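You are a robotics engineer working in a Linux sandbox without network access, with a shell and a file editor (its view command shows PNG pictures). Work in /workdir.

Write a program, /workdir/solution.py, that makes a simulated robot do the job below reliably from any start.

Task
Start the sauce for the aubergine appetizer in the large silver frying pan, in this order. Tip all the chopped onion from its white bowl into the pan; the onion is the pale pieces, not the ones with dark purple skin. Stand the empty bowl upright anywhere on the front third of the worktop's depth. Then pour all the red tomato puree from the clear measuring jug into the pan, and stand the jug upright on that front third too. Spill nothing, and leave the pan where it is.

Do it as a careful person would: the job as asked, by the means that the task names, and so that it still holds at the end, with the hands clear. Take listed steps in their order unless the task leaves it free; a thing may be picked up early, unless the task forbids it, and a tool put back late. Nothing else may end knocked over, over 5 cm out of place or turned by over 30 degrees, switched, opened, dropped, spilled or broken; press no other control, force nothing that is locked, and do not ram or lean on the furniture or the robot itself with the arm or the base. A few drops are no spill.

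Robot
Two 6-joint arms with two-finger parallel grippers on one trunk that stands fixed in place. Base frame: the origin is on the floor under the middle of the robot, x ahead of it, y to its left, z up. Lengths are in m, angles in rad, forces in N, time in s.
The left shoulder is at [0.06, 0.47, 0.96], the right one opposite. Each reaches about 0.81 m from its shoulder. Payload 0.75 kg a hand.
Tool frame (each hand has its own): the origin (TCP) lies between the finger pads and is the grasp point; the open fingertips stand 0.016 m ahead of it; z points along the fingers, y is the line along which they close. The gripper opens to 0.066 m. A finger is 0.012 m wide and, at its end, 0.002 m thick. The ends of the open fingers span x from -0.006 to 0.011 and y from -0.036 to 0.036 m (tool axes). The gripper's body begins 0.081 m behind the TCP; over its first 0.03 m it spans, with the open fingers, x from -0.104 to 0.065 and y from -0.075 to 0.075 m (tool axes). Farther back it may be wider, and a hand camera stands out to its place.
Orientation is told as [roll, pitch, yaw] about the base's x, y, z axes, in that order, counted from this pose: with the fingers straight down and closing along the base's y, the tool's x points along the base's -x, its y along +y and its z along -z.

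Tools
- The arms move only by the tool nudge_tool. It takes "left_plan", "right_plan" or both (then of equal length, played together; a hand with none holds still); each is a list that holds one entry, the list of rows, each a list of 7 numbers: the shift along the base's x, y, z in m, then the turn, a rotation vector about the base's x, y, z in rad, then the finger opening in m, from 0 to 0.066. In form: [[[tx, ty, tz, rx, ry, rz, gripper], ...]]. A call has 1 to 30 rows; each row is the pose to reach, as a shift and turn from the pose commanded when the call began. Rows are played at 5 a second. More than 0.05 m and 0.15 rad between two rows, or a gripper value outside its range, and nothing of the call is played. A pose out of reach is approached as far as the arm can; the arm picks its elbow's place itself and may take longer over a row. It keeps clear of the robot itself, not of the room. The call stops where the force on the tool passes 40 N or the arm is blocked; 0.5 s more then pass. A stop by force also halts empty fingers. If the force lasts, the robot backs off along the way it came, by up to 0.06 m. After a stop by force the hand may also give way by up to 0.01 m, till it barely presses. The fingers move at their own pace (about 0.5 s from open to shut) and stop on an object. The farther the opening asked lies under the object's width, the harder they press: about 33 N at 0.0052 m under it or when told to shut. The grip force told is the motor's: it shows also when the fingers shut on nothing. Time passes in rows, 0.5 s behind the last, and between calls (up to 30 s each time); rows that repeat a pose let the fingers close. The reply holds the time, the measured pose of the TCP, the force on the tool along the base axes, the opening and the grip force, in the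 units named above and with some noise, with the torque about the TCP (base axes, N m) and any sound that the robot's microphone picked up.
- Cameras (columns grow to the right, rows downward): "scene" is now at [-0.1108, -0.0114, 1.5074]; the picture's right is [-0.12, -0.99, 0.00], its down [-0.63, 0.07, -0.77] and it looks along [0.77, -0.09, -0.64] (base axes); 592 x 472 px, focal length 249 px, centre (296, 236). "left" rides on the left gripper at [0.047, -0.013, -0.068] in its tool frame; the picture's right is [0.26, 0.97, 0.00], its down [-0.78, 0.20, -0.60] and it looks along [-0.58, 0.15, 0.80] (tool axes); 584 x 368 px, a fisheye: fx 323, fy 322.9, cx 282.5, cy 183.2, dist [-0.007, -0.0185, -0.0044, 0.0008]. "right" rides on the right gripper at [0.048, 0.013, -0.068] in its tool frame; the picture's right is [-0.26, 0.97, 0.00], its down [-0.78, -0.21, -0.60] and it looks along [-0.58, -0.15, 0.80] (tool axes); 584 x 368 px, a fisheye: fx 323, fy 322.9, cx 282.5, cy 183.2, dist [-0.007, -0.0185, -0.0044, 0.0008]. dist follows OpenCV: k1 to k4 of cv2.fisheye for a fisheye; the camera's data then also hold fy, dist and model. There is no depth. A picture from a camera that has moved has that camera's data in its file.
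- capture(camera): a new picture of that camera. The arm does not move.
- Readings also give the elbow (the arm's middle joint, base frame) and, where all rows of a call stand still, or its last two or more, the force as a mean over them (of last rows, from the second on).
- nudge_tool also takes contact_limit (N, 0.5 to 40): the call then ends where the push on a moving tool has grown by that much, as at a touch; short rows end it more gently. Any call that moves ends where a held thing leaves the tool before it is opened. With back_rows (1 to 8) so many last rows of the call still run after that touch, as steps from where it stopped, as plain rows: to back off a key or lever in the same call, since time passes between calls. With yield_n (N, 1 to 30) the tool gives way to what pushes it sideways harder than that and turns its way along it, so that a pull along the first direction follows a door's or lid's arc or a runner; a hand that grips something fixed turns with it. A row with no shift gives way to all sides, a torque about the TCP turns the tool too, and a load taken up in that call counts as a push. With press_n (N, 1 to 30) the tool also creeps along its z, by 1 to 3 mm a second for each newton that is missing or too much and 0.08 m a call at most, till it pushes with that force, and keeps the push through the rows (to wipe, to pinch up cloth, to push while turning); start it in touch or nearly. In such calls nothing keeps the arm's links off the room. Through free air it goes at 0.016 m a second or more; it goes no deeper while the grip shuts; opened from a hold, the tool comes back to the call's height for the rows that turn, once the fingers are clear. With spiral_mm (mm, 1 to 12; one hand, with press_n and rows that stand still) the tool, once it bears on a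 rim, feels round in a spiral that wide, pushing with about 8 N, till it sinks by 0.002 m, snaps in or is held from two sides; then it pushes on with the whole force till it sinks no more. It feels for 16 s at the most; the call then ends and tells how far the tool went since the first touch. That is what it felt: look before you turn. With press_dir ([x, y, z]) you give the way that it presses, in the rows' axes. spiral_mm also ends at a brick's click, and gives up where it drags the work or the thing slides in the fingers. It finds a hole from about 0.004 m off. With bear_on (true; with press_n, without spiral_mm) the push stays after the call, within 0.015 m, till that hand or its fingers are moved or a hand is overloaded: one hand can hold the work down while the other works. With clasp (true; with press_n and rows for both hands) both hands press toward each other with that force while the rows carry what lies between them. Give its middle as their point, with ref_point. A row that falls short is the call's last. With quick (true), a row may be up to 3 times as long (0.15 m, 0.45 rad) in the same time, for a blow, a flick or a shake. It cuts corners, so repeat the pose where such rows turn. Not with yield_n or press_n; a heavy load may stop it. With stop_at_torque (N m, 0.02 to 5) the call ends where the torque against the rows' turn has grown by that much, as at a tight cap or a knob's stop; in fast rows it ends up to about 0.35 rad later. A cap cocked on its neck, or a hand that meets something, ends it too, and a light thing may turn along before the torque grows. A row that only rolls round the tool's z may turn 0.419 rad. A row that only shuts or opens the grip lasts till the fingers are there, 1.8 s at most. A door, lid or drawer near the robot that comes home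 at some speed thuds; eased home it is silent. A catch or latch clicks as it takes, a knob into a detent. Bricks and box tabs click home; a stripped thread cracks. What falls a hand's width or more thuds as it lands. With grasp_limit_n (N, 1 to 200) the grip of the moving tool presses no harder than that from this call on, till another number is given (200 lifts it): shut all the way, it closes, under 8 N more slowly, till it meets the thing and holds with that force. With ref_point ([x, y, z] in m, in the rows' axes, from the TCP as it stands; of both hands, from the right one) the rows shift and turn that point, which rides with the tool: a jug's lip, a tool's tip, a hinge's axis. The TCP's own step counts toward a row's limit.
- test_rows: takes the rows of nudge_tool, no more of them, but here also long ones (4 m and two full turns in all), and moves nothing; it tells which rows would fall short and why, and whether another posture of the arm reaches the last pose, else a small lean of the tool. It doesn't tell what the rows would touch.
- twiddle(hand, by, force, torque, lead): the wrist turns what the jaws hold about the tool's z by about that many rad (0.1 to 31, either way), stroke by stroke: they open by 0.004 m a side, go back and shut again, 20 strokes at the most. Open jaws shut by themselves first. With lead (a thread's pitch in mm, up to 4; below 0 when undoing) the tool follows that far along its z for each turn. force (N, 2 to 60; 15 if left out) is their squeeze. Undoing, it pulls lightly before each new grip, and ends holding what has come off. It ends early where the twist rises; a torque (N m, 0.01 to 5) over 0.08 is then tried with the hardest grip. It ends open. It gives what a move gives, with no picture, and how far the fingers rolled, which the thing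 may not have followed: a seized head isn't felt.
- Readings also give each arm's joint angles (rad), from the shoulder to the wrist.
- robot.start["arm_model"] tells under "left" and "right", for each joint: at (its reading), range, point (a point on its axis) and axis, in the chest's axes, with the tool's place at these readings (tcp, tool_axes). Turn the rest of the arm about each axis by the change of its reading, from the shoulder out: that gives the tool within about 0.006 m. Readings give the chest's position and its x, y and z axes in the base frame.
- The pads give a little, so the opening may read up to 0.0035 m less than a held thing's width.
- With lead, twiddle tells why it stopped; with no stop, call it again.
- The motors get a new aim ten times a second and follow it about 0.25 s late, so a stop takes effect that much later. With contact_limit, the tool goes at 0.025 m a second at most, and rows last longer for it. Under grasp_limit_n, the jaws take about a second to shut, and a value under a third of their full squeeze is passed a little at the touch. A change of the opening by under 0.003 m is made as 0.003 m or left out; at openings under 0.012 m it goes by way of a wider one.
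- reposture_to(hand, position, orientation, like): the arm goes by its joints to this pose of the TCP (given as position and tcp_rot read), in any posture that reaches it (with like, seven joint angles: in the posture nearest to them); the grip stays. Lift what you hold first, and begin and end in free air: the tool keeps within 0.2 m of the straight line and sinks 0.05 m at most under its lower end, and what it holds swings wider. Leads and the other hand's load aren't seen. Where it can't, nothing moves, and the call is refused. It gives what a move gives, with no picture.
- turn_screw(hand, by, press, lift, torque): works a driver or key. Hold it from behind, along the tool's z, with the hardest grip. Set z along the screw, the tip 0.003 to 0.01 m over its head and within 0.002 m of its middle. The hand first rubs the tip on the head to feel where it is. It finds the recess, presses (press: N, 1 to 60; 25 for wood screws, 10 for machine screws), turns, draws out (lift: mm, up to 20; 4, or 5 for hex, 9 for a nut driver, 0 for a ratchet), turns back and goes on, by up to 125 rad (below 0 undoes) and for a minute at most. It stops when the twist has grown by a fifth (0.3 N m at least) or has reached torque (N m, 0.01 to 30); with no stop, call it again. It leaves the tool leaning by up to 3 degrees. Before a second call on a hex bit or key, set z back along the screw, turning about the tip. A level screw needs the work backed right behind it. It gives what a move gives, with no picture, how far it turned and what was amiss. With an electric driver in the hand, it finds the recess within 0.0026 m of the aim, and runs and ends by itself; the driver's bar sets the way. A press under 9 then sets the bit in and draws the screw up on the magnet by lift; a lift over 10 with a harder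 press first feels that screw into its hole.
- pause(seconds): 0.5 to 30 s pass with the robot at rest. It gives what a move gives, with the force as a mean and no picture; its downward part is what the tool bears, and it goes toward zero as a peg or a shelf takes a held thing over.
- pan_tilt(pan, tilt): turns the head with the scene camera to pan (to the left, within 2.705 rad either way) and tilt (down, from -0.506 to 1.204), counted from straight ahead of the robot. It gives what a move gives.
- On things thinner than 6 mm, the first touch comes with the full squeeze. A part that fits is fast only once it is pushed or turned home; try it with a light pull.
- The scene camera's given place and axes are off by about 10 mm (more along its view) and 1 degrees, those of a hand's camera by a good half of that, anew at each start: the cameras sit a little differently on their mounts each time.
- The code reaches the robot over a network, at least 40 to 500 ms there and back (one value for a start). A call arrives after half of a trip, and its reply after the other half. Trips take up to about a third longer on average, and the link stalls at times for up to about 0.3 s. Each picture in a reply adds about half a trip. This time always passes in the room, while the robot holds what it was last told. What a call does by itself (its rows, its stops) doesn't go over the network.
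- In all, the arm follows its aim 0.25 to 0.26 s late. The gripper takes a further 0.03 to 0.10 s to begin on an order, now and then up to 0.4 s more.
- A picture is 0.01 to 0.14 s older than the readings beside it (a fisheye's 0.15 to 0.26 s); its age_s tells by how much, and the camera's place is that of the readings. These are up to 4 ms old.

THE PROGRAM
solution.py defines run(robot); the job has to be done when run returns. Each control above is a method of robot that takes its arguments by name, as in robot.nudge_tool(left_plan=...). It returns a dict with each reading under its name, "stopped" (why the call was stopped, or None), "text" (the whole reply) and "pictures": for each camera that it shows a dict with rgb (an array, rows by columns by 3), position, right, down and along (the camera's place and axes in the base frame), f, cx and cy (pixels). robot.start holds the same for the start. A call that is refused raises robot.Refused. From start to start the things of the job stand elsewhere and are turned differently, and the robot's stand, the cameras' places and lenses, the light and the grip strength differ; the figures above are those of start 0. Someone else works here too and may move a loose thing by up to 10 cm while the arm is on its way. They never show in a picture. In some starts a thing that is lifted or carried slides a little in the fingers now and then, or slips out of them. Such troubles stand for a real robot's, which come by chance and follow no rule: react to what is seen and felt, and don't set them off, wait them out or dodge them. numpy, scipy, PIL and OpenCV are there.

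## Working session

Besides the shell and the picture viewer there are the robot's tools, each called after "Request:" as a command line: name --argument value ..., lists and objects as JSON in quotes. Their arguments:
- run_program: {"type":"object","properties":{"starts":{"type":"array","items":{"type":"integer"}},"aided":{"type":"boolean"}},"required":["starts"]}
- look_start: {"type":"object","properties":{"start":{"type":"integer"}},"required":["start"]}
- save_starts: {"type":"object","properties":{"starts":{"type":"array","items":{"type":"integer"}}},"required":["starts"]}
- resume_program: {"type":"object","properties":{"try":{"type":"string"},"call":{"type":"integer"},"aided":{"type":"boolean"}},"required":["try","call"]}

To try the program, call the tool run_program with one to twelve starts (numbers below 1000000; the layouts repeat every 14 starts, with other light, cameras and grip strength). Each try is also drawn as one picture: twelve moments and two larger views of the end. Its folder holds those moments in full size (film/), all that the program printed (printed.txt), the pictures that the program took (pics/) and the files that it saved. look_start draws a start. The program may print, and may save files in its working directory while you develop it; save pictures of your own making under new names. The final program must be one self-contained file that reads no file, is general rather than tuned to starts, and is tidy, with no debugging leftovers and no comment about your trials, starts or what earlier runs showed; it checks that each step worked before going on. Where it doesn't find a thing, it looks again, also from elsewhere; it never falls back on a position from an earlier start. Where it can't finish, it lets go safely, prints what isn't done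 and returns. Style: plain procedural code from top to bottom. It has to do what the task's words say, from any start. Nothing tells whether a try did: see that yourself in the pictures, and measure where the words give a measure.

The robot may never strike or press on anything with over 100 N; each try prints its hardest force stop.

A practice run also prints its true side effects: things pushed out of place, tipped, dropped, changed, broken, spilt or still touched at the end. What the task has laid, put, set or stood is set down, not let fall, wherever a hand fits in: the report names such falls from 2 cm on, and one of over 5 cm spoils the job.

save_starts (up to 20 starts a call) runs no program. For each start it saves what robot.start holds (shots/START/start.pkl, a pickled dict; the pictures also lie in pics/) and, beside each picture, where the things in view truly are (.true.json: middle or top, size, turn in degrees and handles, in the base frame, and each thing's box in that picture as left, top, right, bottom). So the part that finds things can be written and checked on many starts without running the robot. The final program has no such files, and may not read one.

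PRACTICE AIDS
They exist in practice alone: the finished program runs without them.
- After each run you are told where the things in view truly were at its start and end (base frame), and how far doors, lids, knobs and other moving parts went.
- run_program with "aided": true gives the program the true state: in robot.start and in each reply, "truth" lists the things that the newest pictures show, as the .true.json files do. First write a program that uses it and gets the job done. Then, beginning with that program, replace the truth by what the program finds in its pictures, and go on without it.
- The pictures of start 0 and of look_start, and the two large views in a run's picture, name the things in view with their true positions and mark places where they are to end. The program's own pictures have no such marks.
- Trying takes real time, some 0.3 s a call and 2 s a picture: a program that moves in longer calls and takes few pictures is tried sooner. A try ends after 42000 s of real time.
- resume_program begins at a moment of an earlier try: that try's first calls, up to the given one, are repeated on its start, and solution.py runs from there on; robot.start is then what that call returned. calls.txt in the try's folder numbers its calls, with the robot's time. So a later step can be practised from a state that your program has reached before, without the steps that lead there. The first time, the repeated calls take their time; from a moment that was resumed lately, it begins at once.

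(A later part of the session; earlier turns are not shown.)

```bash
cd /workdir && sed -n 451,890p solution.py
```

```text
def room_below(kitchen, points):
    """How far points are above the worktop, the food in the pan, its rim or its handle."""
    from_middle, from_handle = pan_distances(kitchen, points)
    heights = np.select([from_handle < 0.035, from_middle < 0.08, from_middle < PAN_RADIUS + 0.025],
                        [PAN_HANDLE_HEIGHT, 0.03, PAN_HEIGHT], 0)
    return points[..., 2] - WORKTOP_HEIGHT - heights


def carried(vessel, pose):
    """The vessel straight above this pose, high enough to pass over the pan and its handle."""
    return raised(pose, WORKTOP_HEIGHT + vessel["carry"] + vessel["height"] - pose[0][2])


def tipping(vessel, kitchen, direction, roll, tilts):
    """Tool poses that tip the vessel about its lip, from carrying height to as low over the pan as is safe.

    The vessel tips toward `direction`; its x axis is turned away from that by `roll`.
    """
    frames = yaw(direction) @ pitch(tilts) @ yaw(-roll)
    lip = vessel["lip"] * level(roll)
    homeward = level(heading(SHOULDER[vessel["hand"]] - kitchen["pan"]))
    spot = kitchen["pan"] + 0.02 * homeward - 0.025 * level(direction)
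    point, frame = vessel["grasp"]
    solid = np.vstack([vessel["body"], HAND_HULL @ frame.T + point])
    room = room_below(kitchen, spot + (solid - lip) @ frames.transpose(0, 2, 1)).min(1)
    clearance = np.interp(tilts, [0, np.pi / 4], [vessel["carry"] - PAN_HEIGHT, CLEARANCE])
    rises = np.maximum(clearance - room, LIP_HEIGHT)
    rises = np.max(rises - 0.16 * np.abs(tilts - tilts[:, None]), axis=1)
    return [holding(vessel, (spot + rise * UP - frame @ lip, frame)) for rise, frame in zip(rises, frames)]


def plan_pour(vessel, kitchen, pose):
    """The easiest way to tip the vessel that is lifted from this pose: ease, direction and roll."""
    tilts = np.radians(np.linspace(vessel["tilts"][0], vessel["tilts"][-1], 12))
    lifted = holding(vessel, carried(vessel, pose))
    best = (-np.inf, 0, 0)
    for roll in np.radians(vessel["rolls"]):
        for direction in heading(pose[1][:, 0]) + roll + np.radians(np.arange(-120, 121, 6)):
            way = tipping(vessel, kitchen, direction, roll, tilts)
            way = between([holding(vessel, pose), lifted, way[0]], 0.06, 0.25) + way
            best = max(best, (ease_of_reach(vessel["hand"], way), direction, roll))
        if best[0] > EASY:
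            break
    return best


def best_side(vessel, kitchen, rim):
    """The vessel's pose with x pointing from the best place to pinch its wall to the opposite side.

    The place suits the arm, needs little turning, keeps off a jug's handle and lets it pour by its spout.
    """
    def merit(pose):
        tool, side = holding(vessel, pose), heading(pose[1][:, 0])
        spout = wrapped(heading(rim[1][:, 0]) - side)
        approach = ease_of_reach(vessel["hand"], [backed_off(tool, READY), tool])
        if (approach < 0 or room_below(kitchen, HAND_HULL @ tool[1].T + tool[0]).min() < 0.005
                or vessel is JUG and np.radians(-55) < spout < np.radians(39)):
            return -np.inf
        ease, direction, roll = plan_pour(vessel, kitchen, pose)
        askew = 3 * abs(wrapped(spout - roll)) if vessel is JUG else abs(direction - roll - side)
        return 2 * min(approach, ease, EASY) - 0.2 * askew

    poses = [(rim[0], rim[1] @ yaw(angle)) for angle in np.radians(np.arange(0, 360, 10))]
    merits = [merit(pose) for pose in poses]
    if max(merits) == -np.inf:
        raise Unfinished("the %s is out of the arm's reach" % vessel["name"])
    return poses[np.argmax(merits)]


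def viewpoint(vessel, middle, misses):
    """A tool pose from which the hand camera sees the whole rim; after misses, from another side and farther off."""
    hand = vessel["hand"]
    azimuth = heading(middle - SHOULDER[hand]) + np.radians(vessel["look turn"] + (0, 25, -25)[misses])
    frames = [pointing(azimuth + angle, dip) for dip in np.radians([80, 72, 64, 56])
              for angle in np.radians([0, -15, 15, -30, 30])]
    poses = [(middle - frame @ vessel["in sight"] * (1 + 0.15 * misses), frame) for frame in frames]
    return max(poses, key=lambda tool: min(ease_of_reach(hand, [tool]), EASY))


def depth_of(kitchen, points):
    """How far points lie behind the worktop's front edge."""
    return (points - kitchen["edge"]) @ kitchen["inward"]


def overhang(vessel, kitchen, middles):
    """How far the vessel reaches out of the front third when it stands here; below 0 it is inside."""
    return np.abs(depth_of(kitchen, middles) - FRONT_THIRD / 2) + vessel["radius"] - FRONT_THIRD / 2


def free_spot(vessel, kitchen, pose):
    """The pose close to this one that best keeps within the front third, within reach and clear of the pan."""
    spots = plane(pose[0], 0.3, 0.3, 0.005).reshape(-1, 3)
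    from_middle, from_handle = pan_distances(kitchen, spots)
    outside = overhang(vessel, kitchen, spots) + 0.02
    crowded = np.maximum(PAN_RADIUS + 0.05 - from_middle, 0.037 - from_handle) + vessel["radius"]
    costs = np.linalg.norm(spots - pose[0], axis=1) + 4 * np.maximum(outside, 0) + 3 * np.maximum(crowded, 0)

    def cost(index):
        spot = (spots[index], pose[1])
        ease = ease_of_reach(vessel["hand"], [holding(vessel, spot), holding(vessel, carried(vessel, spot))])
        return costs[index] + 0.2 * max(EASY / 2 - ease, 0)

    return spots[min(np.argsort(costs)[:500], key=cost)], pose[1]


# ---------------------------------------------------------------- moving

def tool_pose(rig, hand):
    """The hand's pose as read, turned by the lean that its camera has shown."""
    reading = rig["reading"]
    frame = Rotation.from_euler("xyz", reading[hand + "_tcp_rot"]).as_matrix() @ FINGERS_DOWN
    return np.array(reading[hand + "_position"]), rig["lean"][hand] @ frame


def follow(rig, hand, way, retries=3):
    """Take the hand along poses, one a row, from the first; False if it doesn't get through.

    The soft joints trail their command. What the hand is off at a call's start is made up during the call.
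    At long reach their friction alone can pass the force limit, so after such a stop the hand goes on
    if it has gained ground.
    """
    ends = np.linspace(0, len(way) - 1, (len(way) + 28) // 30 + 1).round().astype(int)
    for first, last in zip(ends[:-1], ends[1:]):
        (start, start_frame), (place, frame) = way[first], tool_pose(rig, hand)
        rows = []
        for count, (point, rotation) in enumerate(way[first + 1:last + 1], 1):
            share = count / (last - first)
            shift = point - start + share * (start - place)
            twist = swing(start_frame, turn(share * swing(frame, start_frame)) @ rotation)
            rows.append([*shift.tolist(), *twist.tolist(), rig["grip"][hand]])
        try:
            rig["reading"] = rig["robot"].nudge_tool(**{hand + "_plan": [rows]})
        except rig["robot"].Refused:
            return False
        stopped, here = rig["reading"]["stopped"], tool_pose(rig, hand)
        if stopped:
            reached = first + nearest(way[first:last + 1], here)
            if "force" not in stopped or reached == 0 or retries == 0:
                return False
            rest = way[reached + 1:] or way[-1:]
            return follow(rig, hand, between([here, rest[0]]) + rest[1:], retries - 1)
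    return True


def go(rig, hand, *goals, speed=0.12, turn_speed=0.5):
    return follow(rig, hand, between([tool_pose(rig, hand), *goals], speed / 5, turn_speed / 5))


def settle(rig, hand, goal):
    """Work off what friction has left between the hand and its goal; False if it stays well off."""
    for _ in range(4):
        place, frame = tool_pose(rig, hand)
        if np.linalg.norm(goal[0] - place) < 0.003 and np.linalg.norm(swing(frame, goal[1])) < 0.03:
            break
        if not go(rig, hand, goal, speed=0.05):
            return False
    return np.linalg.norm(goal[0] - tool_pose(rig, hand)[0]) < 0.012


def travel(rig, hand, goal):
    """Bring an empty hand to a pose; on a long way up first, then across, then down."""
    start = tool_pose(rig, hand)
    if np.linalg.norm(goal[0] - start[0]) < 0.15 and goal[0][2] > start[0][2] - 0.03:
        return go(rig, hand, goal)
    height = max(TRAVEL_HEIGHT, min(start[0][2], goal[0][2]))
    over = [raised(pose, max(0, height - pose[0][2])) for pose in (start, goal)]
    return go(rig, hand, *over, goal)


def set_grip(rig, hand, opening):
    rig["grip"][hand] = opening
    follow(rig, hand, [tool_pose(rig, hand)] * 5)


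def holds(rig, vessel):
    low, high = vessel["held width"]
    return low < rig["reading"][vessel["hand"] + "_grip_width"] < high


def capture(rig, camera):
    """A new picture, with the camera's place corrected by what has been learnt about it."""
    view = read_picture(rig["robot"].capture(camera=camera)["pictures"][camera])
    if camera == "scene":
        return dict(view, position=view["position"] + rig["head shift"])
    (place, frame), lean = tool_pose(rig, camera), rig["lean"][camera]
    view.update(position=place + lean @ (view["position"] - place), axes=lean @ view["axes"])
    if camera not in rig["mount"] and rig["grip"][camera] == OPEN:
        offset = mount_offset(view, (place, frame))
        if offset is not None:
            rig["mount"][camera] = offset
    return dict(view, position=view["position"] + frame @ rig["mount"].get(camera, np.zeros(3)))


def park(rig, hand, dip=30):
    """Bring the open hand out to its side, clear of the worktop and of the head camera's view."""
    side = np.sign(SHOULDER[hand][1])
    rig["grip"][hand] = OPEN
    return travel(rig, hand, (SHOULDER[hand] + [0.3, 0.08 * side, 0.2], pointing(-0.2 * side, np.radians(dip))))


# ---------------------------------------------------------------- the job

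def get_ready(rig):
    """Park both hands and learn how their cameras sit."""
    for hand in SHOULDER:
        for dip in (30, 45, 15, 60):
            if not park(rig, hand, dip):
                raise Unfinished("the %s hand can't move aside" % hand)
            capture(rig, hand)
            if hand in rig["mount"]:
                break


def survey(rig, vessel, stood_at, first):
    """Find the worktop's edge, the pan and the vessel with the head camera, from several directions if need be.

    An emptied vessel is sought around the place where it was stood.
    """
    for pan, tilt in HEAD_DIRECTIONS[first:] + HEAD_DIRECTIONS[:first]:
        rig["reading"] = rig["robot"].pan_tilt(pan=pan, tilt=tilt)
        view = capture(rig, "scene")
        edge, middle = find_front_edge(view), find_pan(view)
        if edge is None or middle is None:
            continue
        kitchen = {"edge": edge[0], "inward": edge[1], "pan": middle, "handle": find_pan_handle(view, middle)}
        if stood_at is not None:
            seen = rings_near(view, vessel, stood_at, 0.14, 1)[0][0]
        else:
            seen = find_bowl(view, kitchen) if vessel is BOWL else find_jug(view, kitchen)
        if seen is not None:
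            return kitchen, seen
    raise Unfinished("the worktop, the pan or the %s can't be seen" % vessel["name"])


def correct_head(rig, kitchen, bowl):
    """Shift the head camera and its findings so that it shows the bowl where the hand has just found it."""
    seen, score = rings_near(capture(rig, "scene"), BOWL, bowl, 0.06, 1)[0]
    if score > 0.25:
        shift = (bowl - seen) * [1, 1, 0]
        rig["head shift"] = rig["head shift"] + shift
        kitchen.update(edge=kitchen["edge"] + shift, pan=kitchen["pan"] + shift)


def levelled(rig, hand, rim):
    """Set a rim that a hand camera has seen level, and keep the turn as that hand's lean."""
    place, upright = tool_pose(rig, hand)[0], levelling(rim[1])
    rig["lean"][hand] = upright @ rig["lean"][hand]
    return place + upright @ (rim[0] - place), upright @ rim[1]


def locate(rig, vessel, middle):
    """Look for the vessel from above with its hand's camera, from other sides if need be.

    Gives the rim's pose and whether there is food in it, or None if it doesn't stand upright there.
    """
    hand, misses, found = vessel["hand"], 0, None
    rig["grip"][hand] = OPEN
    for _ in range(6):
        goal = viewpoint(vessel, middle, misses)
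        travel(rig, hand, goal)
        if np.linalg.norm(goal[0] - tool_pose(rig, hand)[0]) > 0.008:
            go(rig, hand, goal)
        view = capture(rig, hand)
        rim, sure = find_rim(view, vessel, middle)
        if rim is not None:
            share = covered_share(view, vessel, rim)
            rim = levelled(rig, hand, rim)
            found, off, middle = (rim, share > 0.02), np.linalg.norm((rim[0] - middle)[:2]), standing(vessel, rim[0])
            if off > 0.025:
                continue
            if sure:
                break
        misses += 1
        if misses > 2:
            break
    return found


def take(rig, vessel, kitchen, rim, seen_twice):
    """Pinch the vessel's wall if a last close look still shows it there, or two looks from above agreed.

    Gives the pose that it is held at, or None.
    """
    hand, pose = vessel["hand"], best_side(vessel, kitchen, rim)
    ready = backed_off(holding(vessel, pose), READY)
    if not (go(rig, hand, raised(ready, 0.03)) and go(rig, hand, ready, speed=0.05) and settle(rig, hand, ready)):
        return None
    close = confirm_rim(capture(rig, hand), vessel, rim)
    if close is not None:
        pose = (levelled(rig, hand, close)[0], pose[1])
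    elif not seen_twice:
        return None
    tool = holding(vessel, pose)
    set_grip(rig, hand, vessel["opening"])
    for goal in (backed_off(tool, 0.055), backed_off(tool, 0.02), tool):
        if not (go(rig, hand, goal, speed=0.04) and settle(rig, hand, goal)):
            return None
    set_grip(rig, hand, 0.0)
    return pose if holds(rig, vessel) else None


def lift(rig, vessel, pose, spot):
    """Raise the vessel to carrying height over the free spot, edging toward that spot from the first."""
    hand, above = vessel["hand"], holding(vessel, carried(vessel, spot))
    aloft = holding(vessel, (pose[0] + np.clip(spot[0] - pose[0], -0.012, 0.012) + 0.025 * UP, pose[1]))
    if not (go(rig, hand, aloft, above, speed=0.06) and holds(rig, vessel)):
        return False
    if tool_pose(rig, hand)[0][2] < above[0][2] - 0.008:
        go(rig, hand, above, speed=0.06)
    return holds(rig, vessel)


def bring_to_pan(rig, vessel, kitchen, spot, tilts):
    """Carry the vessel over the pan, following the pan if it was moved. Gives the way to tip it, or None."""
    for _ in range(3):
        ease, direction, roll = plan_pour(vessel, kitchen, spot)
        way = tipping(vessel, kitchen, direction, roll, tilts)
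        if ease < 0 or not (go(rig, vessel["hand"], way[0], speed=0.08, turn_speed=0.35) and holds(rig, vessel)):
            return None
        pan = find_pan(capture(rig, "scene"))
        if pan is None or not 0.03 < np.linalg.norm(pan - kitchen["pan"]) < 0.15:
            return way
        kitchen["pan"] = pan
    return None


def pour(rig, vessel, kitchen, spot):
    """Empty the vessel over the pan and bring it upright again; False if that was cut short."""
    hand = vessel["hand"]
    stages = zip(vessel["tilts"], vessel["tilts"][1:], vessel["tilt rates"])
    tilts = np.radians(np.concatenate([np.arange(start, end, rate / 5) for start, end, rate in stages]))
    way = bring_to_pan(rig, vessel, kitchen, spot, tilts)
    if way is None:
        return False
    shake = [way[np.searchsorted(tilts, tilts[-1] - np.radians(12))], way[-1]] * vessel["shakes"]
    done = follow(rig, hand, way) and follow(rig, hand, between([way[-1], *shake], 0.04, 0.11) + [way[-1]] * 20)
    stops = np.searchsorted(tilts, np.arange(tilts[nearest(way, tool_pose(rig, hand))], tilts[0], -0.1))
    go(rig, hand, *[raised(way[at], 0.03) for at in stops], raised(way[0], 0.02), speed=0.2, turn_speed=0.6)
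    return done


def stand(rig, vessel, spot):
    """Carry the vessel over the spot and lower it until the worktop stops it."""
    hand, tool = vessel["hand"], holding(vessel, spot)
    above = holding(vessel, carried(vessel, spot))
    if tool_pose(rig, hand)[0][2] > tool[0][2] + 0.03:
        go(rig, hand, above, speed=0.1)
        settle(rig, hand, above)
        go(rig, hand, raised(tool, 0.025), speed=0.06)
    stalls, owed = 0, 0.0
    for _ in range(30):
        gap = tool_pose(rig, hand)[0][2] - tool[0][2]
        stopped = not go(rig, hand, raised(tool, gap - 0.006))
        if not holds(rig, vessel) or stopped and gap < 0.03:
            return
        sunk = tool[0][2] + gap - tool_pose(rig, hand)[0][2]
        stalls, owed = (stalls + 1 if sunk < 0.002 else 0), owed + 0.006 - sunk
        if gap < 0.03 and stalls >= (2 if gap < 0.008 else 3):
            break
    go(rig, hand, raised(tool_pose(rig, hand), np.clip(owed - 0.005, 0, 0.02)))


def let_go(rig, vessel):
    """Open the fingers, draw the hand back the way it came and raise it over the rim."""
    hand = vessel["hand"]
    set_grip(rig, hand, vessel["opening"])
    clear = backed_off(tool_pose(rig, hand), 0.06)
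    go(rig, hand, clear, raised(clear, max(0, WORKTOP_HEIGHT + vessel["height"] + 0.06 - clear[0][2])), speed=0.06)


def empty_and_stand(rig, vessel, stood_at=None):
    """Empty a vessel into the pan and stand it on the front third, until a look from above shows both done.

    stood_at is the last known place of a vessel that is emptied already. Gives the place where it stands.
    """
    hand, surveys, pours = vessel["hand"], 0, int(stood_at is not None)
    middle = last_rim = None
    for _ in range(8):
        if middle is None:
            kitchen, middle = survey(rig, vessel, stood_at, surveys)
            surveys += 1
        found = locate(rig, vessel, middle)
        if found is None:
            middle = None
            park(rig, hand)
            continue
        rim, filled = found
        middle, emptied = standing(vessel, rim[0]), pours > 0 and not filled
        if emptied and overhang(vessel, kitchen, middle) < 0:
            park(rig, hand)
            return middle
        if pours > 2 and not emptied:
            raise Unfinished("some food stays in the %s" % vessel["name"])
        if vessel is BOWL and pours == 0:
            correct_head(rig, kitchen, middle)
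        seen_twice = last_rim is not None and np.linalg.norm(rim[0] - last_rim[0]) < 0.01
        pose, last_rim = take(rig, vessel, kitchen, rim, seen_twice), rim
        if pose is not None:
            last_rim, spot = None, free_spot(vessel, kitchen, pose)
            if lift(rig, vessel, pose, spot) and not emptied and pour(rig, vessel, kitchen, spot):
                pours += 1
            if holds(rig, vessel):
                spot = free_spot(vessel, kitchen, spot)
                stand(rig, vessel, spot)
                middle = standing(vessel, spot[0])
            if not holds(rig, vessel):
                print("The %s has left the fingers; looking for it." % vessel["name"])
            stood_at = middle if pours else None
        if rig["grip"][hand] < OPEN:
            let_go(rig, vessel)
    raise Unfinished("the %s could not be emptied and stood down" % vessel["name"])


def check_places(rig, places):
    """With the hands clear, see that both vessels are still on the front third; see to one that isn't."""
    for _ in range(2):
        in_place = True
        for index, vessel in enumerate((BOWL, JUG)):
            kitchen, seen = survey(rig, vessel, places[index], 0)
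            if overhang(vessel, kitchen, seen) > 0:
                places[index], in_place = empty_and_stand(rig, vessel, places[index]), False
        if in_place:
            return


def run(robot):
    rig = {"robot": robot, "reading": robot.start, "grip": {"left": OPEN, "right": OPEN},
           "lean": {"left": np.eye(3), "right": np.eye(3)}, "mount": {}, "head shift": np.zeros(3)}
    steps, places = ["onion tipped and bowl stood", "puree poured and jug stood", "last check"], []
    try:
        get_ready(rig)
        for vessel in (BOWL, JUG):
            places.append(empty_and_stand(rig, vessel))
        check_places(rig, places)
        print("Done: the bowl and the jug are emptied into the pan and stand on the front third.")
    except (Unfinished, robot.Refused) as reason:
        print("Not done: %s (%s)." % ("; ".join(steps[len(places):]), reason))
        for hand in SHOULDER:
            if rig["grip"][hand] > 0:
                park(rig, hand)
```

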